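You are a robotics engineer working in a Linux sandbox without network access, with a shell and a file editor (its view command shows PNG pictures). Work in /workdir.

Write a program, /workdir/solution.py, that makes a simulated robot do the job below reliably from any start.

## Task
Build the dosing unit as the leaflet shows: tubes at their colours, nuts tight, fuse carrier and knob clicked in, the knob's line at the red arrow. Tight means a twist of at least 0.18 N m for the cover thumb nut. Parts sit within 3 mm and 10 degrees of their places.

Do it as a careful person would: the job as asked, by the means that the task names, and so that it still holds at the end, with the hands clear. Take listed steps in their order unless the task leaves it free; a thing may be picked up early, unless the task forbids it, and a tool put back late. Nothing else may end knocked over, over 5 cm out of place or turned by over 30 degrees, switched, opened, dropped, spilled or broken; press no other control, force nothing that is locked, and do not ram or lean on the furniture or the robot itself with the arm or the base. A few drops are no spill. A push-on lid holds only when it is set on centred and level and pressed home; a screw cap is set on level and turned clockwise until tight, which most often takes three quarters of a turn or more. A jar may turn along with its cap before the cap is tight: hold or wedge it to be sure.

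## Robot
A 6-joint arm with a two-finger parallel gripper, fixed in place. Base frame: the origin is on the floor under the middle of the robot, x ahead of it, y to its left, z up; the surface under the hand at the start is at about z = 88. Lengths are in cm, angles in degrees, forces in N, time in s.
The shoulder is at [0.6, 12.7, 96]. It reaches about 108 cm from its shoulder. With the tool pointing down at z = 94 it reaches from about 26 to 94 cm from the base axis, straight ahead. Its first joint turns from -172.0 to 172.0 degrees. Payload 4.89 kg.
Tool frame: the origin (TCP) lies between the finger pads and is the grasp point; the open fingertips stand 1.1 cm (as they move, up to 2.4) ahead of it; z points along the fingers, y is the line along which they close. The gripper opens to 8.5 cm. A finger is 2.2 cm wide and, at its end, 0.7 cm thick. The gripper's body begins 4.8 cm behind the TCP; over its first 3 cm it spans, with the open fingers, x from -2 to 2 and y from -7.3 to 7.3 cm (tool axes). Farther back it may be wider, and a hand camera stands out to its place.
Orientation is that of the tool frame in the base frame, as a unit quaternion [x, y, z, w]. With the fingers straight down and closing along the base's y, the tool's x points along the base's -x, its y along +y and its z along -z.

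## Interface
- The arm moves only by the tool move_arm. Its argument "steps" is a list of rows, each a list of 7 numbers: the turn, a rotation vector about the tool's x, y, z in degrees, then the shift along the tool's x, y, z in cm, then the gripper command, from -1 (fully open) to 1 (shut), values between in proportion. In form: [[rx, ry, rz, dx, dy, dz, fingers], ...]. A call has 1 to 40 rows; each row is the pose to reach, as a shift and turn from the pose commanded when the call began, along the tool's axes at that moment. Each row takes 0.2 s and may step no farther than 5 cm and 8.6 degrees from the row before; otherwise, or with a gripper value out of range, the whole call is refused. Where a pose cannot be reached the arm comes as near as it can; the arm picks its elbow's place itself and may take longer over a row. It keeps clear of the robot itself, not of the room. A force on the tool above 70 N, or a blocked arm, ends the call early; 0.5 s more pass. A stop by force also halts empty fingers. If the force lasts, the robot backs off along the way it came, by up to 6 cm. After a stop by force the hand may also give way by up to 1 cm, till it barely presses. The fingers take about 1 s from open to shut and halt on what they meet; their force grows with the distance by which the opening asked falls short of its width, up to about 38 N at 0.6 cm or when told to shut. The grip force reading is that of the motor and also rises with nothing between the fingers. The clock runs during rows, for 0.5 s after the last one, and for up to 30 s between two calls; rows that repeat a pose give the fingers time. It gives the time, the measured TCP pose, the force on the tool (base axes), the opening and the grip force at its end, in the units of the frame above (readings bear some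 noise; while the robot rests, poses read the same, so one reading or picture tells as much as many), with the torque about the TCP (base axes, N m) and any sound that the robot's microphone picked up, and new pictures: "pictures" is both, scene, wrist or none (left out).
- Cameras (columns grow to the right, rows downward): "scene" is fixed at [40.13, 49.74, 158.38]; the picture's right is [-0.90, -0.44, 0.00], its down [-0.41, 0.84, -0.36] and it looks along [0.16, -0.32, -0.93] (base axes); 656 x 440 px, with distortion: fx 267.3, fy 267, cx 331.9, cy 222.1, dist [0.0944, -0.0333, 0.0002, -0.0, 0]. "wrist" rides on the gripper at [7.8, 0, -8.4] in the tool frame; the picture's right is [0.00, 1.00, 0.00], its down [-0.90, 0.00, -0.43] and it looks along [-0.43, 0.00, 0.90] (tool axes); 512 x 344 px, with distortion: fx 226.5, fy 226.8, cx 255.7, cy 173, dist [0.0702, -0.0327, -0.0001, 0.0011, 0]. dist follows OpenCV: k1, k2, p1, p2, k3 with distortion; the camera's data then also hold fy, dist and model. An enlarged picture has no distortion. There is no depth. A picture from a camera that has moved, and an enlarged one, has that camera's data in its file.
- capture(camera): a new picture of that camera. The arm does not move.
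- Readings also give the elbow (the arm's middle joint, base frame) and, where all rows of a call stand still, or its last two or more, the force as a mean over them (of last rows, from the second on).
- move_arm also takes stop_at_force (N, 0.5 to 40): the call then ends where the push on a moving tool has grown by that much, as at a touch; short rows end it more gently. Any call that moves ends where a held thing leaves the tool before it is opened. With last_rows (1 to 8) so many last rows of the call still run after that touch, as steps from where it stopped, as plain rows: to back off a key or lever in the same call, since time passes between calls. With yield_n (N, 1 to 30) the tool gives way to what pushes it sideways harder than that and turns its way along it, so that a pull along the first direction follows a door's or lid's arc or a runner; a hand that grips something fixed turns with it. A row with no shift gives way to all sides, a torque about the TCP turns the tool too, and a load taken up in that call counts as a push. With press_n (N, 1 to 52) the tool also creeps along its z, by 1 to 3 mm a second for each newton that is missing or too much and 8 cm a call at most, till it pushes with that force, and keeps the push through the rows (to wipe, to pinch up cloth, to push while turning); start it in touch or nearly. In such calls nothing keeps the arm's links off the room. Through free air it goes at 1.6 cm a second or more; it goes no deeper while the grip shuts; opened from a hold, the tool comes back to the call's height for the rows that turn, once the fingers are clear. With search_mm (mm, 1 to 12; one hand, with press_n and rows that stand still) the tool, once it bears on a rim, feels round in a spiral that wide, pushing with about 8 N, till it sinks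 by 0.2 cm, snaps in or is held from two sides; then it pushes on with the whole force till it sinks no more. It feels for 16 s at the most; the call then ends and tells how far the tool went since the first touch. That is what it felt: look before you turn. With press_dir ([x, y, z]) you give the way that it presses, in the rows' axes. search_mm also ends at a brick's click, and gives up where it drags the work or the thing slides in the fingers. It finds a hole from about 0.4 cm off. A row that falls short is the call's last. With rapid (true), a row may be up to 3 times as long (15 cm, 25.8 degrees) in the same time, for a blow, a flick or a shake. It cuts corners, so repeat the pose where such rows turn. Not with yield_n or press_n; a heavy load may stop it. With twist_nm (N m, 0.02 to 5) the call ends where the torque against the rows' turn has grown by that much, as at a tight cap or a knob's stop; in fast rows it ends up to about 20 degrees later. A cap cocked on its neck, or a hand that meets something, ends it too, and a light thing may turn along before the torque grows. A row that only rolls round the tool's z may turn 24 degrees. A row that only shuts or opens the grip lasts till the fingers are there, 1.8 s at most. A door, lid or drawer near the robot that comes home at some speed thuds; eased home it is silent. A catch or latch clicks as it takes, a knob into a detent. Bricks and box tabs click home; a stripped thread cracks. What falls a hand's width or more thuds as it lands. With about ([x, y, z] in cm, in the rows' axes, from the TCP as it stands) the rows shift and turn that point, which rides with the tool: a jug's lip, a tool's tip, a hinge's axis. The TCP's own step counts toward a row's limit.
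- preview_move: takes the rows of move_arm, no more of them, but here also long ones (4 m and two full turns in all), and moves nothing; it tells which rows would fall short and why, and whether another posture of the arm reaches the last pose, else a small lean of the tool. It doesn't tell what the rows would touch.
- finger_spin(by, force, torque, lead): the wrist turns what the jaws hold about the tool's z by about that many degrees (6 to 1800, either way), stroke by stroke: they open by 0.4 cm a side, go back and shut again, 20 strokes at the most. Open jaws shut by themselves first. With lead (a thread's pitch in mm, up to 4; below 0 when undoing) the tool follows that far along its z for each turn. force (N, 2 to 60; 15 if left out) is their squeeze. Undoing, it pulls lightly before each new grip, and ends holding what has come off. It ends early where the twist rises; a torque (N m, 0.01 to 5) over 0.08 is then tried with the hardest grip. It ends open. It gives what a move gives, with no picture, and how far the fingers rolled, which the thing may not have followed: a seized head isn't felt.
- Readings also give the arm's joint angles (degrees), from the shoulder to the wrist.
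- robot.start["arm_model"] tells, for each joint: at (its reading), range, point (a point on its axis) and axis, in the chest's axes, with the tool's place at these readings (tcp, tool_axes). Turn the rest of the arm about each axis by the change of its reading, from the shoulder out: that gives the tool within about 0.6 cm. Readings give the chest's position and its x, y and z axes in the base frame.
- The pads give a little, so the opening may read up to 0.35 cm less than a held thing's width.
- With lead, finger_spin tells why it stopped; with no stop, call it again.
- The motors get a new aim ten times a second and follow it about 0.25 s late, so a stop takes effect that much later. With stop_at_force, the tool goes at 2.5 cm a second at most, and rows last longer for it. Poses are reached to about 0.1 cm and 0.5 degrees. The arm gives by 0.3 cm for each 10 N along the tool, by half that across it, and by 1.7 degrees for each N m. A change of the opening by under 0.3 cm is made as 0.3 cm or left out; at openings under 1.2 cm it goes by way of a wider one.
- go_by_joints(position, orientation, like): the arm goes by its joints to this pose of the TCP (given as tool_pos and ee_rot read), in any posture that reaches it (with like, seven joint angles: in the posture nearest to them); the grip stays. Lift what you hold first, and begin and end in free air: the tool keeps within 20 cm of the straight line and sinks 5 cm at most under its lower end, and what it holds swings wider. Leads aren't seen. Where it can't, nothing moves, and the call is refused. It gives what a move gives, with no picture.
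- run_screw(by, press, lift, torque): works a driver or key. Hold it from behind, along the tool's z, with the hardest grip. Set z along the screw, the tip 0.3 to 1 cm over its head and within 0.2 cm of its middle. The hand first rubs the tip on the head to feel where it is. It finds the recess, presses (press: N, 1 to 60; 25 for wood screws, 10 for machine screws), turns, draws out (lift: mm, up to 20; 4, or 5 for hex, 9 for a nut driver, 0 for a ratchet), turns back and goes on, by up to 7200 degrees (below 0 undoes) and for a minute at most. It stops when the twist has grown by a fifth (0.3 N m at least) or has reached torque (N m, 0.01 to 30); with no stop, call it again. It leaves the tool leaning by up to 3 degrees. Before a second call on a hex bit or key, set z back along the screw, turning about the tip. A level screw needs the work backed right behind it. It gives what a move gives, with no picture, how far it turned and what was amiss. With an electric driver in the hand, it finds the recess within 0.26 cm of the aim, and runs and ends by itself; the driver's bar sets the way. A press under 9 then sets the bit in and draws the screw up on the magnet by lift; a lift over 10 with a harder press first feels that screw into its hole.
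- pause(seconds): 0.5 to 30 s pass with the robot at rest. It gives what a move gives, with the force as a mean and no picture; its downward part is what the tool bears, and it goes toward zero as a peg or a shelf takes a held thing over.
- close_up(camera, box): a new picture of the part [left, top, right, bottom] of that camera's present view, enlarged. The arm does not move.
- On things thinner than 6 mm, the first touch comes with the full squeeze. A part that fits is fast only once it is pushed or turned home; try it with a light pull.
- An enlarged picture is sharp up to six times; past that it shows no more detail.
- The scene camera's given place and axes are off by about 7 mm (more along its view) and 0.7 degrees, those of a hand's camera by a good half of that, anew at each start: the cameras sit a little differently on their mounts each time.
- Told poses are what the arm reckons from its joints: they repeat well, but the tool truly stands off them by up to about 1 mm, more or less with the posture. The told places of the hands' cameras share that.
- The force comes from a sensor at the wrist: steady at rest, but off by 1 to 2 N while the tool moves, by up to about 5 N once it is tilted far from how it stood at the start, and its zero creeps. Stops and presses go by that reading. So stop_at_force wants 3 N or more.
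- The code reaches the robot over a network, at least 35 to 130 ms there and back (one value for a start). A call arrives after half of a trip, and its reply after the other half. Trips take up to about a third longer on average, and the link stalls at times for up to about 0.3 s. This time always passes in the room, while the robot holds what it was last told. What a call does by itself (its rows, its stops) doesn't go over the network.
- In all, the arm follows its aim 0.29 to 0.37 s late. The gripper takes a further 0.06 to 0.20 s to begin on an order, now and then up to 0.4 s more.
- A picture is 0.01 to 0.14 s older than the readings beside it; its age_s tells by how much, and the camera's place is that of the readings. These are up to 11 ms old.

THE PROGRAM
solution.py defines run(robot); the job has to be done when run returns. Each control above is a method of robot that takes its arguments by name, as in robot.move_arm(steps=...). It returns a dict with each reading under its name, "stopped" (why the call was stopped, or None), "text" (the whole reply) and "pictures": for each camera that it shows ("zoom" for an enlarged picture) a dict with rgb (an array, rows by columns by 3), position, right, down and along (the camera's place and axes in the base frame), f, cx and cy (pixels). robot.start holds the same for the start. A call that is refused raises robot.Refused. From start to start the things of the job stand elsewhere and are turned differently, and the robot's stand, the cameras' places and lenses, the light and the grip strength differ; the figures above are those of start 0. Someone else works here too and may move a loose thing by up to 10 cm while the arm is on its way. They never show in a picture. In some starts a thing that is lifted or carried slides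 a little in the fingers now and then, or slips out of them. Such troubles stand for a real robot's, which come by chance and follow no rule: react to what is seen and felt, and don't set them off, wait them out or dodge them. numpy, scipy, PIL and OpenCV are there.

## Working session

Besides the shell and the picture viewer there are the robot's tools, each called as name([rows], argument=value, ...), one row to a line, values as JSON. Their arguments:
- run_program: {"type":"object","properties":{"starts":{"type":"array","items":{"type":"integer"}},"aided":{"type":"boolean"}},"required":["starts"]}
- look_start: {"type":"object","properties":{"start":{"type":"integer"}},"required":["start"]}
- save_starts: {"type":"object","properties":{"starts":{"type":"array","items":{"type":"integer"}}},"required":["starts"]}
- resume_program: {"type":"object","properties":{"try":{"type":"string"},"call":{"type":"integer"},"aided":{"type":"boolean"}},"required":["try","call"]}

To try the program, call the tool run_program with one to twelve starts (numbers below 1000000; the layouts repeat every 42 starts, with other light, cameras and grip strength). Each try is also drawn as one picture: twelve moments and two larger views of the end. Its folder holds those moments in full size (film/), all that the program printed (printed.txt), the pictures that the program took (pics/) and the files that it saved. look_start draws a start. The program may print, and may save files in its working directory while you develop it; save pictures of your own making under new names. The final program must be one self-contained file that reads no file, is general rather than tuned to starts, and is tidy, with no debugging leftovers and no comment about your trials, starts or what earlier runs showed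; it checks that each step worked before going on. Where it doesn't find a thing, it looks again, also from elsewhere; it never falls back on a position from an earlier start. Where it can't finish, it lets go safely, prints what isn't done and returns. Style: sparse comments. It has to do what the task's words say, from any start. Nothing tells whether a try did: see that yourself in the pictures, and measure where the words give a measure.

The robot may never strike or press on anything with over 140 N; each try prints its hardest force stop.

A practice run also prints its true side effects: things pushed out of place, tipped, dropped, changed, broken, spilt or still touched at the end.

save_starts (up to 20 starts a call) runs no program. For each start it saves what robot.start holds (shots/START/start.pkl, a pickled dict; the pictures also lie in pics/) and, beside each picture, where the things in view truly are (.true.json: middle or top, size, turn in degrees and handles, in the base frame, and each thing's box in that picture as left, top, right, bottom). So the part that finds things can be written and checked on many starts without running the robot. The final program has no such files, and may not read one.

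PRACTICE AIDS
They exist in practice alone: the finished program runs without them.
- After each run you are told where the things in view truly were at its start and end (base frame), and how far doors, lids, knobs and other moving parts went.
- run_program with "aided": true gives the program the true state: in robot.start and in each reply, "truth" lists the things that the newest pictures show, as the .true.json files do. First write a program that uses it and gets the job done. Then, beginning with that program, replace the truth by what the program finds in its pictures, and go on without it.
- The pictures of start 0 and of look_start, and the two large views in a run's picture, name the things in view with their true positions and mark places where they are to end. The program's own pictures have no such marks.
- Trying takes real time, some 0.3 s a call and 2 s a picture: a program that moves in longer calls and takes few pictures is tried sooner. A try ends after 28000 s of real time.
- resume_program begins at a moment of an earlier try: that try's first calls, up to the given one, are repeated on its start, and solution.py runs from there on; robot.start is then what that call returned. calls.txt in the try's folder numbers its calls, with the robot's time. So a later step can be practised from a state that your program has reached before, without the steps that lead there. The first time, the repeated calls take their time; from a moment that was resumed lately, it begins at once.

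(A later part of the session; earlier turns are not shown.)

```bash
cd /workdir && ls && wc -l src/*.py && cat build.py hooks.py dev.py
```

```text
build.py
dev.py
ed.py
exlib.py
hooks.py
load.py
log.txt
mont.py
pics
pr.sh
runs
seg.sh
shots
showlog.py
solution.py
src
start0
tmp
  251 src/a_geom.py
  123 src/b_models.py
  234 src/c_vision.py
  101 src/d_arm.py
  127 src/e_bench.py
  130 src/f_plan.py
  408 src/g_job.py
 1374 total
import sys,glob
parts=sorted(glob.glob('/workdir/src/*.py'))
open('/workdir/solution.py','w').write('\n\n'.join(open(p).read().rstrip('\n')+'\n' for p in parts+sys.argv[1:]))
import os, traceback
cv2.setNumThreads(1)
SKIP_TURN = True
DROP_P = 0.3
GO_ON = True
RESUME = None
RNG = np.random.default_rng(); PEND = [None]
N = [0]; EVENTS = []; T0 = time.time()
LOGF = open('log.txt', 'w', buffering=1)
def log(*a): print(*a, file=LOGF)
def keep(**k):
    with open('views.pkl', 'ab') as f: pickle.dump(dict(n=N[0], **k), f)
class Spy:
    def __init__(s, robot):
        s.r = robot; s.start = robot.start; s.Refused = robot.Refused
    def __getattr__(s, name):
        def call(**kw):
            cut = None
            if name == 'move_arm' and PEND[0] is not None:
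                st = kw['steps']; cut = int(PEND[0] * len(st)); PEND[0] = None
                kw['steps'] = st[:cut] + [[*x[:6], 1 - 2 * min(JOB.arm.width + 1.5, 8.5) / 8.5] for x in (st + st[-1:] * 2)[cut:cut + 3]]
            t0 = time.time(); r = getattr(s.r, name)(**kw); N[0] += 1
            if cut is not None: r['text'] += '\nTEST left the tool'; r['stopped'] = 'test'
            if name not in ('close_up', 'capture'):
                known = ('chest', 'elbow', 'joint', 'ee_rot', 'mean force', 'time_s', 'tool_pos', 'ft_force', 'wrist_torque', 'gripper_width', 'grasp_force')
                extra = ' | '.join(l.split('; the commanded')[0] for l in r['text'].split('\n') if not l.startswith(known))
                T = inv(JOB.arm.origin) @ from_vector(np.r_[r['tool_pos'], Rotation.from_quat(r['ee_rot']).as_rotvec(degrees=True)])
                log(f"  #{N[0]} ({time.time()-t0:.0f}s) t{r['time_s']:.0f}", *(f'{k[:6]}={len(v) if k == "steps" else v}' for k, v in kw.items()), T[:3, 3], f"y{wrap(heading(T[:,1])-90):.0f} l{180-tilt(T):.0f} j{r['joint angles'][-1]:.0f} F{r['ft_force']} M{r['wrist_torque'][2]} w{r['gripper_width']} g{r['grasp_force']}", extra)
            return r
        return call
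def snap(view, items, tag, **k):
    cv2.imwrite(f'o{N[0]:04d}_{tag.split()[0]}.jpg', overlay(view, items, tag=f'{N[0]} {tag}'), [1, 80])
    keep(tag=tag, png=cv2.imencode('.png', view.rgb)[1], camera=view.camera, f=view.f, centre=view.centre, tool=JOB.arm.pose, w=JOB.arm.width, fitted=[(p.kind.name, p.pose) for p in JOB.fitted], white=JOB.finder.white, **k)
def hook(cls):
    def deco(f):
        old = getattr(cls, f.__name__)
        setattr(cls, f.__name__, lambda self, *a, **k: f(self, lambda *b, **c: old(self, *b, **c), *a, **k))
    return deco
def pv(T): return f'{T[:3,3]} yaw{heading(T[:,0]) if tilt(T)<60 else heading(-T[:,2]):.1f} tilt{tilt(T):.1f}'
@hook(Finder)
def examine(self, old, kind, view, lead):
    p = old(kind, view, lead); log('examine', N[0], kind.name, lead.round(1), pv(p.pose) if p.support else '', f'{p.support:.2f}')
    snap(view, [p.model] if p.support else [], f'ex_{kind.name} {p.support:.2f}', kind=kind.name, lead=lead, pose=p.pose, loose=[(q.kind.name, q.pose) for q in JOB.loose]); return p
@hook(Finder)
def examine_anyhow(self, old, kind, view, lead, *a):
    p = old(kind, view, lead, *a); log('anyhow', N[0], kind.name, pv(p.pose) if p.support else '', f'{p.support:.2f}')
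    if p.support > .4: cv2.imwrite(f'o{N[0]:04d}_any.jpg', overlay(view, [p.model], tag=f'{N[0]} any {p.support:.2f} t{tilt(p.pose):.0f}'), [1, 80])
    return p
@hook(Finder)
def leads(self, old, kind, view, known, astray):
    r = old(kind, view, known, astray)
    if astray:
        im = view.rgb[:, :, ::-1].copy()
        for q in r: cv2.circle(im, (int(q[0]), int(q[1])), 9, (255, 0, 255), 1)
        cv2.imwrite(f'o{self.gl:04d}_gl.jpg', im)
        keep(tag='gl', kind=kind.name, png=cv2.imencode('.png', view.rgb)[1], camera=view.camera, f=view.f, centre=view.centre, tool=JOB.arm.pose, w=JOB.arm.width, fitted=[], white=self.white)
    return r
@hook(Job)
def insert(self, old, *a):
    if self.may_drop: self.may_drop = False; PEND[0] = RNG.uniform(0.1, 0.95)
    return old(*a)
@hook(Job)
def look(self, old, *a):
    self.view = old(*a); return self.view
@hook(Job)
def glance(self, old, *a):
    self.finder.gl = N[0] + 1; log('glance', N[0] + 1, [k.name for k in KINDS.values() if self.missing(k)]); return old(*a)
@hook(Job)
def choose(self, old, *a):
    p = old(*a)
    if p is NO_PLAN: log('plan NONE', [q.at for q in a[1]]); return p
    T = p.part.pose @ p.grip
    log('plan', f'{p.cost:.1f} w{p.width}', p.part.at, f'yaw{wrap(heading(T[:,1])-90):.0f} lean{180-tilt(T):.0f} tip', apply(p.grip, (0, 0, fingertip(p.width))), '->', pv(p.goal)); return p
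@hook(Job)
def measure_hold(self, old):
    h = self.held; v = old(); k = h.kind
    d = np.r_[apply(self.held.pose, k.middle) - apply(h.pose, k.middle), to_vector(self.held.pose @ inv(h.pose))[3:]]
    log('hold', N[0], k.name, d, round(self.held.support, 2))
    if norm(d[:3]) > .25 or abs(d[4]) > 4: EVENTS.append(f'{N[0]}:{k.name} slid {norm(d[:3]):.1f}/{d[4]:.0f}')
    b = v.blockers; v.blockers = b[:-1]
    snap(v, [(k.solids, self.arm.pose @ self.held.pose)], f'hold_{k.name} {self.held.support:.2f}', kind=k.name, before=h.pose, after=self.held.pose); v.blockers = b
    return v
@hook(Job)
def unit_error(self, old, view, place):
    e = old(view, place); log('unit', to_vector(inv(place) @ e @ place)[:3], round(view.support(UNIT, e), 2)); return e
@hook(Job)
def lower(self, old, *a, **k):
    r = old(*a, **k); log('lowered', round(r, 2)); return r
@hook(Job)
def seated(self, old, kind, seat):
    if SKIP_TURN and kind.name == 'nut': seat = shift(z=.55) @ seat
    try: return old(kind, seat)
    finally:
        v = self.view; s, p = v.blockers.pop() if v.blockers[-1][0] is kind.solids else (kind.solids, seat); su = v.support(s, p)
        log('seated', N[0], kind.name, to_vector(inv(seat) @ p), round(su, 2)); snap(v, [(s, p)], f'seat_{kind.name} {su:.2f}', kind=kind.name, seat=seat, pose=p)
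@hook(Job)
def tighten(self, old, seat):
    if SKIP_TURN:
        return self.release()
    return old(seat)
@hook(Job)
def install(self, old, name, seat):
    self.step += 1
    if self.step <= self.skip: return self.fitted[min(self.step, len(self.fitted)) - 1].pose
    log('=====', name, seat[:3, 3], 'call', N[0], f'real {time.time()-T0:.0f} cpu {time.process_time():.0f}')
    keep(tag='state', name=name, step=self.step, study=self.study, origin=self.arm.origin, mount=self.arm.mount, white=self.finder.white, loose=[(p.kind.name, p.pose, p.support) for p in self.loose], fitted=[(p.kind.name, p.pose) for p in self.fitted])
    self.doing = name; self.may_drop = RNG.random() < DROP_P
    try: return old(name, seat)
    except Stuck as e:
        if not GO_ON: raise
        log('STUCK', N[0], e); EVENTS.append(f'{N[0]}:STUCK {e}'); self.recover(); self.fitted.append(Part(KINDS[name], shift(90, 90, -20))); return seat
@hook(Job)
def study_unit(self, old):
    self.step = self.skip = 0
    if not RESUME:
        self.study = old(); log('study', self.study, to_vector(self.arm.origin)); return self.study
    with open(f'/workdir/runs/{RESUME[0]}/views.pkl', 'rb') as f:
        while True:
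            try: r = pickle.load(f)
            except EOFError: break
            if r['n'] > RESUME[1]: break
            if r['tag'] == 'state': s = r
    self.arm.origin, self.arm.mount, self.finder, self.skip = s['origin'], s['mount'], Finder(s['white']), s['step'] - 1
    self.loose, self.fitted = ([Part(KINDS[n], *p) for n, *p in s[k]] for k in ('loose', 'fitted'))
    self.study = s['study']; return self.study
def _mishap(self, text):
    Exception.__init__(self, text); log('MISHAP', N[0], text); EVENTS.append(f'{N[0]}:{getattr(JOB, "doing", "")}: {"TESTDROP" if "TEST" in JOB.arm.reply["text"] else text}')
Mishap.__init__ = _mishap
def run(robot):
    global JOB
    JOB = Job(Spy(robot)); end = 'DONE'
    try: JOB.build(); JOB.leave()
    except Exception as e:
        log(traceback.format_exc()[-900:]); end = repr(e)
    log('END', end, len(JOB.fitted), EVENTS, f'real {time.time()-T0:.0f} cpu {time.process_time():.0f}')
    print(' ' * 3000, end, len(JOB.fitted), len(EVENTS))
# ---- dev helpers (not part of the final program)
import pickle, time
np.set_printoptions(suppress=True, linewidth=170, precision=2)
def overlay(view, items, z=2, tag=''):
    im = cv2.resize(view.rgb[:, :, ::-1], None, fx=z, fy=z, interpolation=cv2.INTER_CUBIC)
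    for solids, pose in items:
        e = view.outline(solids, pose); e = e[view.sees(apply(pose, e[:, :3]))]
        if not len(e): continue
        tol = 0.6 + 0.02 * view.scale(pose[:3, 3])
        uv, n = view.normals(e, pose); d, s = view.offsets(uv, n, 2 * tol)
        for p, h in zip(uv, (s > 0) & (abs(d) < tol)):
            cv2.circle(im, tuple((((p + .5) * z - .5) * 16).round().astype(int)), 20, (0, 255, 0) if h else (0, 0, 255), -1, cv2.LINE_AA, 4)
    cv2.putText(im, tag, (4, im.shape[0] - 12), 0, 1.3, (255, 0, 255), 3)
    return im
```

```bash
cd /workdir && cat src/a_geom.py src/b_models.py
```

```text
"""Builds the dosing unit. Lengths are in cm, poses are 4x4 matrices."""
import collections
import contextlib
import functools
import itertools

import cv2
import numpy as np
from scipy import ndimage, sparse
from scipy.optimize import linprog
from scipy.spatial.transform import Rotation

# ---------------------------------------------------------------- geometry


def shift(x=0.0, y=0.0, z=0.0):
    T = np.eye(4)
    T[:3, 3] = x, y, z
    return T


def turn(axis, degrees):
    T = np.eye(4)
    i, j = {'x': (1, 2), 'y': (2, 0), 'z': (0, 1)}[axis]
    T[i, i] = T[j, j] = np.cos(np.radians(degrees))
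    T[j, i] = np.sin(np.radians(degrees))
    T[i, j] = -T[j, i]
    return T


def from_vector(v):
    T = shift(*v[:3])
    T[:3, :3] = Rotation.from_rotvec(v[3:], degrees=True).as_matrix()
    return T


def to_vector(T):
    return np.r_[T[:3, 3], Rotation.from_matrix(T[:3, :3]).as_rotvec(degrees=True)]


def inv(T):
    return np.linalg.inv(T)


def apply(T, points):
    return np.asarray(points, float) @ T[:3, :3].T + T[:3, 3]


def apply_each(poses, points):
    return points @ np.swapaxes(poses[..., :3, :3], -1, -2) + poses[..., None, :3, 3]


def norm(v):
    return np.linalg.norm(v, axis=-1)


def unit(v):
    return v / (norm(v)[..., None] + 1e-12)


def wrap(degrees, period=360):
    return (degrees + period / 2) % period - period / 2


def heading(v):
    return np.degrees(np.arctan2(v[1], v[0]))


def tilt(T):
    return np.degrees(np.arccos(np.clip(T[..., 2, 2], -1, 1)))


def apart(a, b):
    """The distance and the angle between two poses."""
    return norm(to_vector(inv(a) @ b).reshape(2, 3))


def within(a, b, distance, angle):
    return np.all(apart(a, b) < (distance, angle))


def grid(*axes):
    return np.stack(np.meshgrid(*axes, indexing='ij'), -1).reshape(-1, len(axes))


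def span(reach, step):
    return np.arange(-round(reach / step), round(reach / step) + 1) * step


# ---------------------------------------------------------------- solids and their edges


def segment(a, b, step):
    """Edge samples are rows of a point and its tangent."""
    a, b = np.array(a, float), np.array(b, float)
    n = max(1, round(norm(b - a) / step))
    t = (np.arange(n)[:, None] + 0.5) / n
    return np.c_[a + t * (b - a), np.tile(unit(b - a), (n, 1))]


def arc(x, y, z, r, step, half_angle=np.pi):
    n = max(10, round(2 * half_angle * r / step))
    a = ((np.arange(n) + 0.5) / n * 2 - 1) * half_angle
    return np.c_[x + r * np.cos(a), y + r * np.sin(a), z + 0 * a, -np.sin(a), np.cos(a), 0 * a]


def loop(corners, z, step):
    corners = np.c_[corners, np.full(len(corners), z)]
    return np.vstack([segment(a, b, step) for a, b in zip(corners, np.roll(corners, -1, 0))])


def bend(y, z, r, front, step):
    legs = [segment((front, y + s * r, z), (0, y + s * r, z), step) for s in (-1, 1)]
    return np.vstack(legs + [arc(0, y, z, r, step, np.pi / 2)])


def flanks(path, r, eye):
    """The two outlines of a round bar along a path."""
    side = r * unit(np.cross(path[:, 3:], eye - path[:, :3]))
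    return np.vstack([np.c_[path[:, :3] + s * side, s * path[:, 3:]] for s in (-1, 1)])


class Box:
    def __init__(self, x, y, z, fillet=0.0, drawn=True):
        self.lo, self.hi = np.sort(np.array([x, y, z], float)).T
        self.fillet, self.drawn = fillet, drawn

    def holds(self, points):
        return np.ones(points.shape[:-1], bool)

    def contains(self, points):
        return ((points > self.lo) & (points < self.hi)).all(-1) & self.holds(points)

    def cloud(self, step):
        points = grid(*(np.linspace(a + 0.03, b - 0.03, int((b - a) / step) + 2) for a, b in zip(self.lo, self.hi)))
        return points[self.holds(points)]

    def edges(self, eye, step):
        ends, out = np.array([self.lo + self.fillet, self.hi - self.fillet]), []
        for k, i, j in itertools.product(range(3), (0, 1), (0, 1)):
            a, b = (ends[np.roll([e, i, j], k), range(3)] for e in (0, 1))
            outward = np.roll([0, 2 * i - 1, 2 * j - 1], k)
            normal = unit(outward)
            if np.sum(outward * (eye - a) > 0) == 1:
                normal = unit(np.cross(b - a, eye - a))
                normal *= np.sign(normal @ outward)
            out.append(segment(a + self.fillet * normal, b + self.fillet * normal, step))
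        return np.vstack(out)


class Cylinder(Box):
    def __init__(self, r, z, at=(0, 0), bore=0.0, drawn=True):
        super().__init__((at[0] - r, at[0] + r), (at[1] - r, at[1] + r), z, drawn=drawn)
        self.at, self.r, self.bore = np.array(at, float), r, bore

    def holds(self, points):
        d = norm(points[..., :2] - self.at)
        return (d < self.r - 0.02) & (d > self.bore + 0.02)

    def edges(self, eye, step):
        low, high = self.lo[2], self.hi[2]
        out = [arc(*self.at, z, self.r, step) for z in (low, high)]
        out.append(flanks(segment((*self.at, low), (*self.at, high), step), self.r, eye))
        if self.bore:
            out += [arc(*self.at, z, self.bore, step / 2) for z in (low, high)]
        return np.vstack(out)


class Wall(Box):
    """A U-shaped wall, open towards -x."""

    def __init__(self, y, radii, front, z):
        super().__init__((front, radii[1]), (y - radii[1], y + radii[1]), z)
        self.y, self.radii = y, radii

    def holds(self, points):
        d = np.hypot(np.maximum(points[..., 0], 0), points[..., 1] - self.y)
        return (d > self.radii[0] + 0.01) & (d < self.radii[1] - 0.01)

    def edges(self, eye, step):
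        return np.vstack([bend(self.y, z, r, self.lo[0], step) for r in self.radii for z in (self.lo[2], self.hi[2])])


class Mark:
    """A flat outline."""
    drawn = True

    def __init__(self, corners, z):
        self.corners, self.z = np.array(corners, float), z

    def edges(self, eye, step):
        return loop(self.corners, self.z, step / 2)


def rectangle(x, y, dx, dy):
    return [(x - dx, y - dy), (x + dx, y - dy), (x + dx, y + dy), (x - dx, y + dy)]


class Knurl(Cylinder):
    def __init__(self, r, root, teeth, z, bore=0.0, phase=0.0):
        super().__init__(r, z, bore=bore)
        a = np.radians(phase + (np.arange(teeth)[:, None] + [-0.37, -0.143, 0.143, 0.37]).ravel() * 360 / teeth)
        self.corners = np.tile([root, r, r, root], teeth)[:, None] * np.c_[np.cos(a), np.sin(a)]

    def edges(self, eye, step):
        low, high = self.lo[2], self.hi[2]
        near = high if eye[2] > (low + high) / 2 else low
        out = [loop(self.corners, near, step), flanks(segment((0, 0, low), (0, 0, high), step), self.r, eye)]
        return np.vstack(out + [arc(0, 0, near, self.bore, step / 3)] * bool(self.bore))


class Hose(Wall):
    def __init__(self, radius, r, front, z):
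        super().__init__(0, (radius - r, radius + r), front, (z - r, z + r))
        self.radius, self.r, self.z = radius, r, z

    def holds(self, points):
        d = np.hypot(np.maximum(points[..., 0], 0), points[..., 1]) - self.radius
        return np.hypot(d, points[..., 2] - self.z) < self.r - 0.03

    def edges(self, eye, step):
        return flanks(bend(0, self.z, self.radius, self.lo[0], step), self.r, eye)


class Ring(Mark):
    def __init__(self, r, z, at=(0, 0)):
        self.r, self.z, self.at = r, z, at

    def edges(self, eye, step):
        return arc(*self.at, self.z, self.r, step / 2)


def bodies(solids):
    return [solid for solid in solids if isinstance(solid, Box)]


def cloud(solids, step):
    return np.vstack([solid.cloud(step) for solid in bodies(solids)])


def hidden(solids, points, eye):
    """Which points these solids hide from the eye."""
    solids, ray, out = bodies(solids), eye - points + 1e-9, np.zeros(len(points), bool)
    a, b = (np.array([[s.lo + 0.01 for s in solids], [s.hi - 0.01 for s in solids]])[:, :, None] - points) / ray
    near, far = np.maximum(np.minimum(a, b).max(2), 0), np.minimum(np.maximum(a, b).min(2), 1)
    crossed = (far - near) * norm(ray) > [[1.8 * s.fillet] for s in solids]
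    for k in np.flatnonzero(crossed.any(1)):
        hit = crossed[k]
        t = np.linspace(near[k, hit], far[k, hit], 16)[..., None]
        out[hit] |= solids[k].holds(points[hit] + t * ray[hit]).any(0)
    return out
# ---------------------------------------------------------------- the unit, its parts and the hand
# The unit's frame lies on its top at the middle shaft, with x towards the studs.

PUMPS = (11.8, 0.0, -11.8)
STUD, PIN, LABEL = 4.56, 1.8, -7.6
FUSE_AT, KNOB_AT = (-9.4, 5.9), (-9.4, -5.9)
MAT, TABLE = -4.8, -6.0


def pump(y):
    return [Mark(rectangle(LABEL, y, 0.8, 3.3), 0.024), Cylinder(0.89, (0, 0.06), (0, y)),
            Wall(y, (3.7, 4.2), -4.42, (0, 2.6)), Wall(y, (2.78, 3.7), -4.42, (0, 0.8)),
            Box((-6.24, -4.42), (y - 4.19, y + 4.19), (0, 0.8)), Box((-6.24, -5.98), (y - 4.19, y + 4.19), (0.8, 1.16)),
            Box((-0.4, 0.4), (y - 0.25, y + 0.25), (0.06, 1.96)), Cylinder(0.2, (2.1, 3.1), (0, y)),
            Cylinder(0.63, (0, 2.6), (STUD, y)), Cylinder(0.3, (2.6, 3.92), (STUD, y))]


UNIT = [solid for y in PUMPS for solid in pump(y)] + [
    Cylinder(1.05, (0, 1.15), FUSE_AT, bore=0.687), Cylinder(0.3, (0.2, 1.37), KNOB_AT),
    Mark([(-7.93, -5.9), (-7.33, -6.19), (-7.33, -5.61)], 0.024),
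    Box((-11.38, 5.78), (-17.6, 17.6), (MAT, 0), drawn=False)]

ROTOR = [Cylinder(0.83, (0, 2.0)), Mark(rectangle(0, 0, 0.434, 0.284), 2.0)] + [
    solid for s in (-1, 1) for solid in (Box((0.5 * s, 2.4 * s), (-0.6, 0.6), (0, 0.35), 0.06),
                                         Cylinder(0.25, (0.35, 1.78), (PIN * s, 0)))]
ROLLER = [Cylinder(0.9, (0.03, 1.67), bore=0.284)]
TUBE = [Hose(3.19, 0.44, -4.45, 0.44), Box((-5.84, -4.45), (-3.99, 3.99), (0, 1.65), 0.07)] + [
    Box((-7, -5.84), (2.8 * s, 3.6 * s), (0.05, 0.85), drawn=False) for s in (-1, 1)]
COVER = [Box((-3.995, 5.405), (-4.2, 4.2), (0, 0.3)), Ring(0.257, 0.3), Ring(0.364, 0.3, (STUD, 0)),
         Box((-2.89, -1.71), (-1.5, 1.5), (0.2, 1.7), 0.15)]
NUT = [Knurl(1.323, 1.205, 18, (0, 1.4), bore=0.33)]
KNOB = [Knurl(1.25, 1.138, 14, (0, 1.8), phase=-3), Mark(rectangle(0.624, 0, 0.431, 0.097), 1.8)]
FUSE = [Cylinder(0.645, (0, 1.2)), Cylinder(0.845, (1.2, 2.45))]

BOARD = Box((-11.95, 19.05), (-40, 40), (TABLE, MAT))
EQUIPMENT = [Box((20.4, 45), (-30, -8), (TABLE, -5.5)), Box((21.3, 45), (-28.5, -9.5), (TABLE, -0.5)),
             Box((24, 45), (-28.5, -9.5), (TABLE, 4.5)), Box((19, 45), (-58, -40.5), (TABLE, -5.5)),
             Box((22, 45), (-57, -42.5), (TABLE, 5)), Box((10.3, 23), (-53.5, -45.3), (TABLE, -3.5)),
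             Box((22, 45), (-4, 41), (TABLE, 2)), Box((25, 45), (-4, 41), (TABLE, 25)),
             Box((-15, 45), (55, 80), (TABLE, 10))]
SHELF = Box((10.2, 99), (-99, 99), (45.5, 99))


class Hold:
    """Where the pads can bear on a part of this width: along the z of any of `frames`, over `length`."""

    def __init__(self, start, top, width, yaws, sideways=0):
        middle = shift(*start[:2], (start[2] + top) / 2)
        self.frames = np.array([middle @ turn('z', yaw) @ turn('x', sideways) for yaw in yaws])
        self.length, self.width = top - start[2], width


class Kind:
    """A sort of part.

    It is fitted with the first of its `holds`; the others serve to get it out of an awkward place. `looks` are the
    turns at which it looks different, and `side` those when it lies on its side.
    """

    def __init__(self, name, count, solids, colour, holds, looks, side=()):
        self.name, self.count, self.solids, self.colour, self.holds, self.looks = name, count, solids, colour, holds, looks
        self.dense, self.sparse = cloud(solids, 0.14), cloud(solids, 0.5)
        self.height, self.size = self.dense[:, 2].max() + 0.03, norm(self.dense[:, :2]).max() + 0.02
        self.middle = np.array([0.7, 0, 0.3]) if solids is COVER else holds[0].frames[0, :3, 3]
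        self.flat, self.grey, self.zoom = self.size > 4, colour[2][1] < 0.3, min(self.size + 1.8, 7.5)
        self.rests = [(shift(*-self.middle[:2]), looks)]
        if not self.flat:
            lying = turn('y', -90) @ turn('z', 90) @ shift(*-self.middle)
            self.rests.append((shift(z=0.02 - apply(lying, self.dense)[:, 2].min()) @ lying, side))


def round_holds(low, height, width, yaws):
    return [Hold((0, 0, low), height, width, yaws), Hold((0, 0, height / 2 - 0.4), height / 2 + 0.4, height, (0, 90, 180, 270), 90)]


# Colours are a hue with its tolerance, then ranges of saturation and of brightness against the unit's case.
TUBE_COLOURS = {'blue': (219, 14, (0.45, 1), (0.2, 2)), 'pink': (339, 12, (0.2, 0.6), (0.3, 2)),
                'yellow': (48, 10, (0.55, 1), (0.3, 2))}
RED = (1, 10, (0.55, 1), (0.1, 2))
AROUND, FINELY = range(0, 360, 15), np.arange(84) * 360 / 84
TUBE_HOLDS = [Hold((-5.145, 0, 0.75), 1.65, 1.4, (-90, 90)), *(Hold((-2.4, y, 0.3), 0.6, 0.85, (0, 180)) for y in (-3.19, 3.19))]
ROTOR_HOLDS = [Hold((0, 0, 0.7), 2, 1.6, (0, 180)), Hold((0, 0, 0.7), 1.8, 4.1, (-90, 90)), Hold((0, 0, 0), 0.35, 4.8, (-90, 90)),
               Hold((0, 0, 0.6), 1.4, 2, (0, 90, 180, 270), 90), *(Hold((x, 0, 0.8), 1.8, 0.5, (0, 180)) for x in (-2.2, 2.2))]
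COVER_HOLDS = [Hold((-2.3, 0, 0.7), 1.7, 1.2, (-90, 90)), Hold((-2.3, 0, 0.7), 1.7, 3, (0, 180))]
KINDS = {kind.name: kind for kind in (
    *(Kind(name + ' tube', 1, TUBE, colour, TUBE_HOLDS, FINELY) for name, colour in TUBE_COLOURS.items()),
    Kind('rotor', 3, ROTOR, (23, 9, (0.55, 1), (0.1, 2)), ROTOR_HOLDS, range(0, 180, 9)),
    Kind('knob', 1, KNOB, (184, 14, (0.45, 1), (0.1, 2)), round_holds(0.5, 1.8, 2.4, AROUND), FINELY),
    Kind('fuse', 1, FUSE, RED, round_holds(1.5, 2.45, 1.7, AROUND), [0], range(0, 360, 12)),
    Kind('cover', 3, COVER, (190, 55, (0.035, 0.21), (0.3, 2)), COVER_HOLDS, FINELY),
    Kind('nut', 3, NUT, (0, 180, (0, 0.2), (0, 0.45)), round_holds(0.4, 1.4, 2.5, range(0, 360, 20)), range(-8, 9, 4)),
    Kind('roller', 6, ROLLER, (0, 180, (0, 0.14), (0.35, 2)), round_holds(0.8, 1.67, 1.78, AROUND), [0], range(-84, 90, 12)))}


def fingertip(width):
    """How far the fingertips stand ahead of the TCP at this opening."""
    return np.sqrt(5.749 ** 2 - (width / 2 - 0.56) ** 2) - 3.33


def hand(width):
    h, t = width / 2, fingertip(width)
    sides = [(Box((-1.14, 1.14), (s * (h - 0.03), s * (h + 0.8)), (t - 3.8, t + 0.02)),
              Box((-0.75, 0.75), (s * h, s * (h + 1.7)), (t - 5, t - 0.35)),
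              Box((-1.5, 1.5), (s * (h + 0.1), s * (h + 2.3)), (t - 7, t - 3.8)),
              Box((-2, 2), (s * h * 0.6, s * 7.3), (-9, t - 5.6))) for s in (-1, 1)]
    return [*sides[0], *sides[1], Box((-3.8, 3.8), (-3.8, 3.8), (-14, -7.2))]


@functools.lru_cache
def fingers(width):
    """Points of the pads, with their rounded corners, and of the linkage behind them."""
    h, t = width / 2, fingertip(width)
    pad = [Box((-x, x), (h, h + y), (t - 3, t - z)) for x, y, z in ((1.12, 0.72, 0.15), (0.7, 1.5, 0.4))]
    linkage = [(h + 1.3, t - 3), (h + 2.6, t - 4.4), (h + 3.2, t - 4.8), (6.3 + h / 6, -6.5 - h / 2)]
    profile = np.vstack([np.linspace(a, b, n) for a, b, n in zip(linkage, linkage[1:], (4, 2, 9))])
    half = np.vstack([cloud(pad, 0.6), grid(span(0.9, 0.45), [h, h + 0.35, h + 0.7], [t])]
                     + [np.c_[x * np.where(profile[:, 1] > t - 4, 0.75, 1.45), profile] for x in span(1, 0.5)])
    return np.vstack([half, half * (1, -1, 1)])


LENS = (7.7, 0, -8.5)
BODY = cloud([Cylinder(4.2, (-22, -7.5)), Box((-1.5, 1.5), (-2, 2), (-7, -1.8)),
              Box((4, 9.2), (-1.6, 1.6), (-12, -7)), Box((-6.3, -4), (-2, 2), (-14, -9))], 1.8)
```

```bash
cd /workdir && cat src/c_vision.py src/d_arm.py
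```

```text
# ---------------------------------------------------------------- fitting models to pictures


def sample(image, uv, mode=cv2.INTER_LINEAR):
    return cv2.remap(image, np.float32(uv), None, mode)


class View:
    """An undistorted picture with its camera and the (solids, pose) pairs that block its sight."""

    def __init__(self, picture, origin=np.eye(4), mount=np.eye(4), blockers=()):
        axes = Rotation.from_matrix(np.array([picture[k] for k in ('right', 'down', 'along')]).T)
        told = from_vector(np.r_[picture['position'], axes.as_rotvec(degrees=True)])
        self.camera, self.blockers = inv(origin) @ told @ mount, list(blockers)
        self.rgb, self.f, self.centre = picture['rgb'], picture['f'], np.array([picture['cx'], picture['cy']])
        self.size = np.array(self.rgb.shape[1::-1])
        self.smooth = cv2.GaussianBlur(np.float32(self.rgb), (0, 0), 1.0)
        self.gx, self.gy = cv2.Sobel(self.smooth, -1, 1, 0) / 8, cv2.Sobel(self.smooth, -1, 0, 1) / 8
        self.light = cv2.GaussianBlur(self.smooth.mean(2), (0, 0), 3) + 40

    @property
    def eye(self):
        return self.camera[:3, 3]

    def project(self, points):
        p = apply(inv(self.camera), points)
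        return p[..., :2] / np.maximum(p[..., 2:], 1e-3) * self.f + self.centre

    def scale(self, point):
        """Pixels per cm at this point."""
        return self.f / norm(point - self.eye)

    def on_plane(self, pixel, z):
        ray = self.camera[:3, :3] @ np.r_[(pixel - self.centre) / self.f, 1]
        return self.eye + ray * (z - self.eye[2]) / min(ray[2], -1e-3)

    def colours(self, points):
        return sample(self.smooth, self.project(points)[None])

    def sees(self, points):
        uv = self.project(points)
        seen = ((uv > 4) & (uv < self.size - 5)).all(1)
        for solids, pose in self.blockers:
            seen[seen] = ~hidden(solids, apply(inv(pose), points[seen]), apply(inv(pose), self.eye))
        return seen

    def outline(self, solids, pose, spacing=5):
        """The model's edges that face the camera, in its own frame."""
        eye = apply(inv(pose), self.eye)
        edges = np.vstack([s.edges(eye, spacing / self.scale(pose[:3, 3])) for s in solids if s.drawn])
        return edges[~hidden(solids, edges[:, :3], eye)]

    def normals(self, edges, pose):
        uv = self.project(apply(pose, edges[:, :3]))
        along = unit(self.project(apply(pose, edges[:, :3] + 0.01 * edges[:, 3:])) - uv)
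        return uv, np.c_[-along[:, 1], along[:, 0]]

    def offsets(self, uv, normal, reach):
        """Distance in pixels to the likeliest edge along each normal, and that edge's strength."""
        steps, along = span(reach + 1, 0.5), np.c_[normal[:, 1], -normal[:, 0]]
        line = uv[:, None] + steps[:, None] * normal[:, None]
        gx, gy = (sum(sample(g, line + k * along[:, None], cv2.INTER_CUBIC) for k in (-1.5, 0, 1.5)) / 3
                  for g in (self.gx, self.gy))
        across, askew = (norm(gx * d[:, None, :1] + gy * d[:, None, 1:]) for d in (normal, along))
        strength = ((across - 1.5 * askew) / (sample(self.light, line) + 1e-3))[:, 1:-1]
        before, middle, after = across[:, :-2], across[:, 1:-1], across[:, 2:]
        strength[(middle <= before) | (middle < after) | (strength < 0.012)] = 0
        best = np.arange(len(uv)), np.argmax(np.sqrt(strength) * np.exp(-0.85 * (steps[1:-1] / reach) ** 2), 1)
        a, b, c = before[best], middle[best], after[best]
        return steps[best[1] + 1] + np.clip(0.25 * (a - c) / (a - 2 * b + c - 1e-9), -0.5, 0.5), strength[best]

    def measure(self, solids, pose, reach):
        """Edge offsets, their weights, and their derivatives by the model's and the camera's pose."""
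        edges = self.outline(solids, pose)
        edges = edges[self.sees(apply(pose, edges[:, :3]))]
        if not len(edges):
            return np.zeros(0), np.zeros(0), np.zeros((0, 12))
        uv, normal = self.normals(edges, pose)
        offset, strength = self.offsets(uv, normal, reach)
        relative = inv(self.camera) @ pose
        p = apply(relative, edges[:, :3])
        by_point = self.f / p[:, 2:] * np.c_[normal, -(normal * p[:, :2]).sum(1) / p[:, 2]]
        by_model = by_point @ relative[:3, :3]
        slope = np.c_[by_model, np.radians(np.cross(edges[:, :3], by_model)), -by_point, -np.radians(np.cross(p, by_point))]
        return offset, strength, slope

    def support(self, solids, pose):
        """The share of the model's edges in sight that the picture bears out."""
        tolerance = 0.6 + 0.02 * self.scale(pose[:3, 3])
        offset, strength, _ = self.measure(solids, pose, 2 * tolerance)
        return np.sum((strength > 0) & (np.abs(offset) < tolerance)) / (len(offset) + 2)


def weights(offset, strength, reach):
    return np.minimum(strength / 0.06, 1) / (1 + (4 * offset / reach) ** 2) ** 2


def fit(solids, pose, view, spread, reach=0.3, frame=None):
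    """Refines a pose that is good to `reach`; `spread` is how far it may shift and turn in `frame`."""
    frame = pose if frame is None else frame
    inside, moved, prior = inv(frame) @ pose, np.zeros(6), np.diag(np.array(spread, float) ** -2)
    carry = np.array([to_vector(inv(inside) @ from_vector(1e-4 * e) @ inside) / 1e-4 for e in np.eye(6)]).T
    for share in (1, 0.8, 0.6, 0.4, 0.25, 0.15, 0, 0):
        pixels = max(2.5, share * reach * view.scale(pose[:3, 3]))
        offset, strength, slope = view.measure(solids, pose, pixels)
        J = slope[:, :6] @ carry
        weighted = J.T * weights(offset, strength, pixels) * (2.5 / pixels) ** 2
        moved += np.linalg.solve(prior + weighted @ J, weighted @ offset - prior @ moved)
        pose = frame @ from_vector(moved) @ inside
    return pose


def fit_mount(pose, views):
    """The unit's pose and the wrist camera's error of mounting, from views at several tilts."""
    H, g = np.diag(np.array([2, 2, 2, 0.001, 0.001, 2, 1, 1, 1, 1, 1, 1]) ** -2.0), np.zeros(12)
    jitter = np.diag(np.array([0.03, 0.03, 0.03, 0.1, 0.1, 0.1]) ** -2.0)
    for view in views:
        for _, seen in scan(UNIT, [pose @ shift(z=z) for z in span(0.8, 0.4)], view, 1.5)[:1]:
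            seen = fit(UNIT, seen, view, [0.5, 0.5, 0.5, 1, 1, 1], 0.4)
            offset, strength, slope = view.measure(UNIT, seen, 2.5)
            own = slope.T * weights(offset, strength, 2.5) * 10 @ slope
            own -= own[:, 6:] @ np.linalg.solve(own[6:, 6:] + jitter, own[6:])
            H, g = H + own, g + own[:, :6] @ to_vector(inv(pose) @ seen)
    step = np.linalg.solve(H, g)
    return pose @ from_vector(step[:6]), from_vector(step[6:])


def edge_field(image, blur):
    """Edge directions as doubled-angle vectors, about 1 long on any clear edge."""
    image = cv2.GaussianBlur(image, (0, 0), blur)
    gx, gy = cv2.Sobel(image, -1, 1, 0) / 8, cv2.Sobel(image, -1, 0, 1) / 8
    xx, yy, xy = (gx * gx).sum(2), (gy * gy).sum(2), (gx * gy).sum(2)
    size, faint = np.sqrt(xx + yy) + 1e-6, 0.05 * (image.mean(2) + 40) / np.hypot(1.3, blur)
    return np.float32(np.dstack([xx - yy, 2 * xy]) / (size * (size + faint))[..., None])


def doubled(normals):
    return np.c_[normals[:, 0] ** 2 - normals[:, 1] ** 2, 2 * normals[:, 0] * normals[:, 1]]


def scan(solids, poses, view, reach, step=0.15, axes=np.eye(3)[:2]):
    """These poses, each at its best shift along the axes, with their scores, best first."""
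    field = edge_field(view.smooth, 0.5 * step * view.scale(poses[0][:3, 3]))
    shifts, found = grid(*[span(reach, step)] * len(axes)) @ axes, []
    for pose in poses:
        edges = view.outline(solids, pose, max(3, 0.35 * view.scale(pose[:3, 3])))
        count = len(edges)
        edges = edges[view.sees(apply(pose, edges[:, :3]))]
        if len(edges) > 8:
            values = sample(field, view.project(apply(pose, edges[:, :3]) + shifts[:, None]))
            score = (values * doubled(view.normals(edges, pose)[1])).sum((1, 2)) / (max(len(edges), count / 2) + 5)
            found.append((score.max(), shift(*shifts[score.argmax()]) @ pose))
    return sorted(found, key=lambda f: -f[0])


def scan_all_turns(kind, view, point):
    """Poses of a part that lies anyhow about a point, with their scores, best first."""
    cell, half, reach = max(norm(kind.sparse - kind.middle).max() / 20, 0.12), 32, 12
    ray = point - view.eye
    right = unit(np.cross(view.camera[:3, 1], ray))
    axes = dict(right=right, down=np.cross(unit(ray), right), along=unit(ray))
    steps = span((half + reach) * cell, cell / 3)
    plane = point + grid(steps, steps) @ [axes['down'], right]
    patch = View(dict(axes, position=view.eye, f=norm(ray) / cell, cx=0, cy=0,
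                      rgb=sample(view.smooth, view.project(plane).reshape(len(steps), -1, 2))))
    seen = ndimage.minimum_filter(view.sees(plane).reshape(len(steps), -1), 9)
    field = (edge_field(patch.smooth, 1.7) * seen[..., None])[::3, ::3]
    windows = np.lib.stride_tricks.sliding_window_view(field, (2 * reach + 1,) * 2, (0, 1))
    shifted = windows.reshape(-1, (2 * reach + 1) ** 2)
    # Rolls about the line of sight and changes of distance are complex factors on the outline.
    factors, found = np.outer(np.exp(1j * np.radians(range(0, 360, 6))), [0.93, 1, 1.07, 1.15]).reshape(-1, 1), []
    for pitch in (pitch for pitch in range(6, 180, 12) if abs(pitch - 90) > 20 or not kind.flat):
        for yaw in kind.looks[::int(len(kind.looks) / 32 / np.sin(np.radians(pitch))) + 1]:
            model = turn('y', pitch) @ turn('z', yaw) @ shift(*-kind.middle)
            pose = patch.camera @ shift(z=norm(ray)) @ model
            uv, normal = (v @ [1, 1j] for v in patch.normals(patch.outline(kind.solids, pose, 1.5), pose))
            at, values = (factors * uv).ravel(), (factors / abs(factors) * normal) ** 2 / (len(uv) + 15)
            row, column = (np.int32(np.clip(np.round(v) + half, 0, 2 * half)) for v in (at.imag, at.real))
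            index = 2 * (row * (2 * half + 1) + column)[:, None] + [0, 1]
            scores = sparse.csr_matrix((np.float32(values.view(float)).ravel(), index.ravel(), np.arange(len(factors) + 1) * 2 * len(uv)),
                                       (len(factors), len(shifted))) @ shifted
            k, i, j = np.unravel_index(scores.argmax(), (len(factors), *windows.shape[3:]))
            place = shift(*np.array([(j - reach) * cell, (i - reach) * cell, norm(ray)]) / abs(factors[k]))
            found.append((scores.max(), patch.camera @ place @ turn('z', np.angle(factors[k, 0], True)) @ model))
    return sorted(found, key=lambda f: -f[0])


def peaks(score, least, spacing):
    found = np.argwhere((score > least) & (score == ndimage.maximum_filter(score, spacing)))
    return found[np.argsort(-score[tuple(found.T)])]


def spot_outlines(view, outlines, z, least, cell=0.15):
    """Places on a level plane where one of these flat outlines shows."""
    axis = span(36, cell)
    plane = (grid(axis, axis, [z]) + [*view.eye[:2], 0]).reshape(len(axis), -1, 3)
    uv = view.project(plane)
    inside = ndimage.minimum_filter(((uv > 0) & (uv < view.size - 1)).all(2), 7)
    window = ndimage.find_objects(np.uint8(inside))[0]
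    field, best = edge_field(sample(view.smooth, uv[window]), 1.0) * inside[window][..., None], 0
    for edges in outlines:
        cells = np.int32(np.round(edges[:, :2] / cell))
        half = np.abs(cells).max()
        kernel = np.zeros((2 * half + 1, 2 * half + 1, 2), np.float32)
        np.add.at(kernel, tuple(cells.T + half), doubled(edges[:, 3:5] * [1, -1]) / len(edges))
        best = np.maximum(best, sum(cv2.filter2D(field[..., k], -1, kernel[..., k], borderType=cv2.BORDER_CONSTANT)
                                    for k in (0, 1)))
    return [plane[window][i, j] for i, j in peaks(best, least, 2 * half)[:25]]


def tinted(image, colour):
    """Which pixels of a white-balanced image have this colour."""
    hue, saturation, value = cv2.split(cv2.cvtColor(image, cv2.COLOR_RGB2HSV))
    middle, tolerance, (s0, s1), (v0, v1) = colour
    return (np.abs(wrap(hue - middle)) <= tolerance) & (s0 <= saturation) & (saturation <= s1) & (v0 <= value) & (value <= v1)


def spot_unit(view, height):
    """Where the dark pump housings on their light case match the picture best."""
    cell = 0.5
    xs, ys = np.arange(-10.5, 5.1, cell), span(17, cell)
    plan = grid(xs, ys, [0.5])
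    dark = np.any([solid.contains(plan) for solid in bodies(UNIT)], 0)
    template = cv2.GaussianBlur(np.float32(~dark).reshape(len(xs), -1), (0, 0), 1.2)
    axis = span(110, cell)
    floor, grey, found = grid(axis, axis, [1]), view.smooth.mean(2), []
    for yaw in range(-90, 91, 5):
        frame = shift(z=height) @ turn('z', yaw)
        image = sample(grey, view.project(apply(frame, floor)).reshape(len(axis), -1, 2))
        score = cv2.matchTemplate(cv2.GaussianBlur(image, (0, 0), 0.8), template, cv2.TM_CCOEFF_NORMED)
        score[cv2.matchTemplate(np.float32(image == 0), np.ones_like(template), cv2.TM_CCORR) > 0.2 * template.size] = 0
        i, j = np.unravel_index(score.argmax(), score.shape)
        found.append((score[i, j], frame @ shift(axis[i] - xs[0], axis[j] - ys[0])))
    return max(found, key=lambda f: f[0])
# ---------------------------------------------------------------- the arm

SHOULDER = (6.0, 0.0, 96.0)
OPEN, ROLL_LIMIT = 8.5, 168


def down(position, yaw, lean=0.0):
    """The tool pointing down, leaning towards `yaw`, which is where its camera looks."""
    return shift(*position) @ turn('z', yaw) @ turn('y', 180 - lean)


def backed(pose, distance):
    """This pose drawn back as steeply upward as the fingers allow."""
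    return shift(*distance * unit((0, 0, 1) - pose[2, 1] * pose[:3, 1])) @ pose


def posture(poses, shoulder):
    """For tool poses: the arm's spare reach, its last joint's angle, and the middles of its wrist joints."""
    x, z = poses[..., :3, 0], poses[..., :3, 2]
    wrist = poses[..., :3, 3] - 24.2 * z
    out = wrist - shoulder
    swing = np.arctan2(out[..., 1], out[..., 0]) - np.arcsin(13.33 / np.maximum(norm(out[..., :2]), 14))
    side = np.stack([-np.sin(swing), np.cos(swing), 0 * swing], -1)
    link = unit(np.cross(z, side))
    joints = np.stack([wrist, wrist - 10 * link, wrist - 10 * link - 13.33 * side], -2)
    roll = np.degrees(np.arctan2((np.cross(x, link) * z).sum(-1), -(link * x).sum(-1)))
    return 81.7 - norm(joints[..., 2, :] - shoulder), roll, joints


class Arm:
    """The robot, with all poses in the frame `origin`; `slack` leads from the tool's measured pose to its aim."""

    def __init__(self, robot):
        self.robot, self.reply, self.asked = robot, robot.start, OPEN
        self.origin, self.mount, self.slack, self.heard = np.eye(4), np.eye(4), np.eye(4), ''
        self.lens = View(robot.capture(camera='wrist')['pictures']['wrist'])
        self.camera = inv(self.pose) @ self.lens.camera

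    @property
    def pose(self):
        axes = Rotation.from_quat(self.reply['ee_rot']).as_rotvec(degrees=True)
        return inv(self.origin) @ from_vector(np.r_[self.reply['tool_pos'], axes])

    @property
    def shoulder(self):
        return apply(inv(self.origin), SHOULDER)

    @property
    def width(self):
        return self.reply['gripper_width']

    @property
    def roll(self):
        return self.reply['joint angles'][-1]

    def send(self, steps, width=None, **options):
        """Runs steps of shift and turn; tells whether nothing stopped them."""
        self.asked = self.asked if width is None else width
        command = float(np.clip(1 - 2 * self.asked / OPEN, -1, 1))
        aim = self.pose @ self.slack @ from_vector(steps[-1])
        self.reply = self.robot.move_arm(steps=[[*np.roll(step, 3).tolist(), command] for step in steps], **options)
        self.heard += ' '.join(line for line in self.reply['text'].splitlines() if line.startswith('heard'))
        arrived = not self.reply['stopped'] and within(self.pose, aim, 0.3, 2)
        self.slack = from_vector(0.8 * arrived * to_vector(inv(self.pose) @ aim))
        return not self.reply['stopped']

    def move(self, *goals, width=None, step=4.5, rest=0, **options):
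        """Moves in straight lines through the goals; tells whether nothing stopped it."""
        path = [self.pose @ self.slack]
        for goal in goals or path[:]:
            v = to_vector(inv(path[-1]) @ goal)
            n = int(max(norm(v[:3]) / step, norm(v[3:]) / 8)) + 1
            path += [path[-1] @ from_vector(v * (k + 1) / n) for k in range(n)]
        now, later, back = path[1:35], path[35:], inv(path[0])
        if not self.send([to_vector(back @ pose) for pose in now + now[-1:] * rest], width, **options):
            return False
        if not within(self.pose, now[-1], 2.5, 5):
            return False
        return not later or self.move(*later, step=step, rest=rest, **options)

    def spin(self, degrees, width, step=23, lead=0.0, **options):
        """Sets the opening, then rolls about the tool's axis, advancing by `lead` each turn."""
        angles = np.linspace(0, degrees, int(abs(degrees) / step) + 2)
        return self.send([[0, 0, lead * a / 360, 0, 0, a] for a in angles], width, **options)

    def look(self, point=None, radius=None, blockers=()):
        """A picture from the wrist, enlarged about a point if one is given."""
        size = self.lens.size
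        box = 0, 0, *size
        if point is not None:
            self.lens.camera = self.pose @ self.camera @ self.mount
            depth = max(apply(inv(self.lens.camera), point)[2], 1)
            half = size * np.clip(radius * self.lens.f / depth / size[1], 1 / 12, 1 / 2)
            middle = np.clip(self.lens.project(point), half, size - half)
            box = *(middle - half), *(middle + half)
        picture = self.robot.close_up(camera='wrist', box=[float(v) for v in box])['pictures']['zoom']
        return View(picture, self.origin, self.mount, [(hand(self.width), self.pose), *blockers])

    def overview(self):
        height, width = self.robot.start['pictures']['scene']['rgb'].shape[:2]
        return View(self.robot.close_up(camera='scene', box=[0, 0, width, height])['pictures']['zoom'], self.origin)
```

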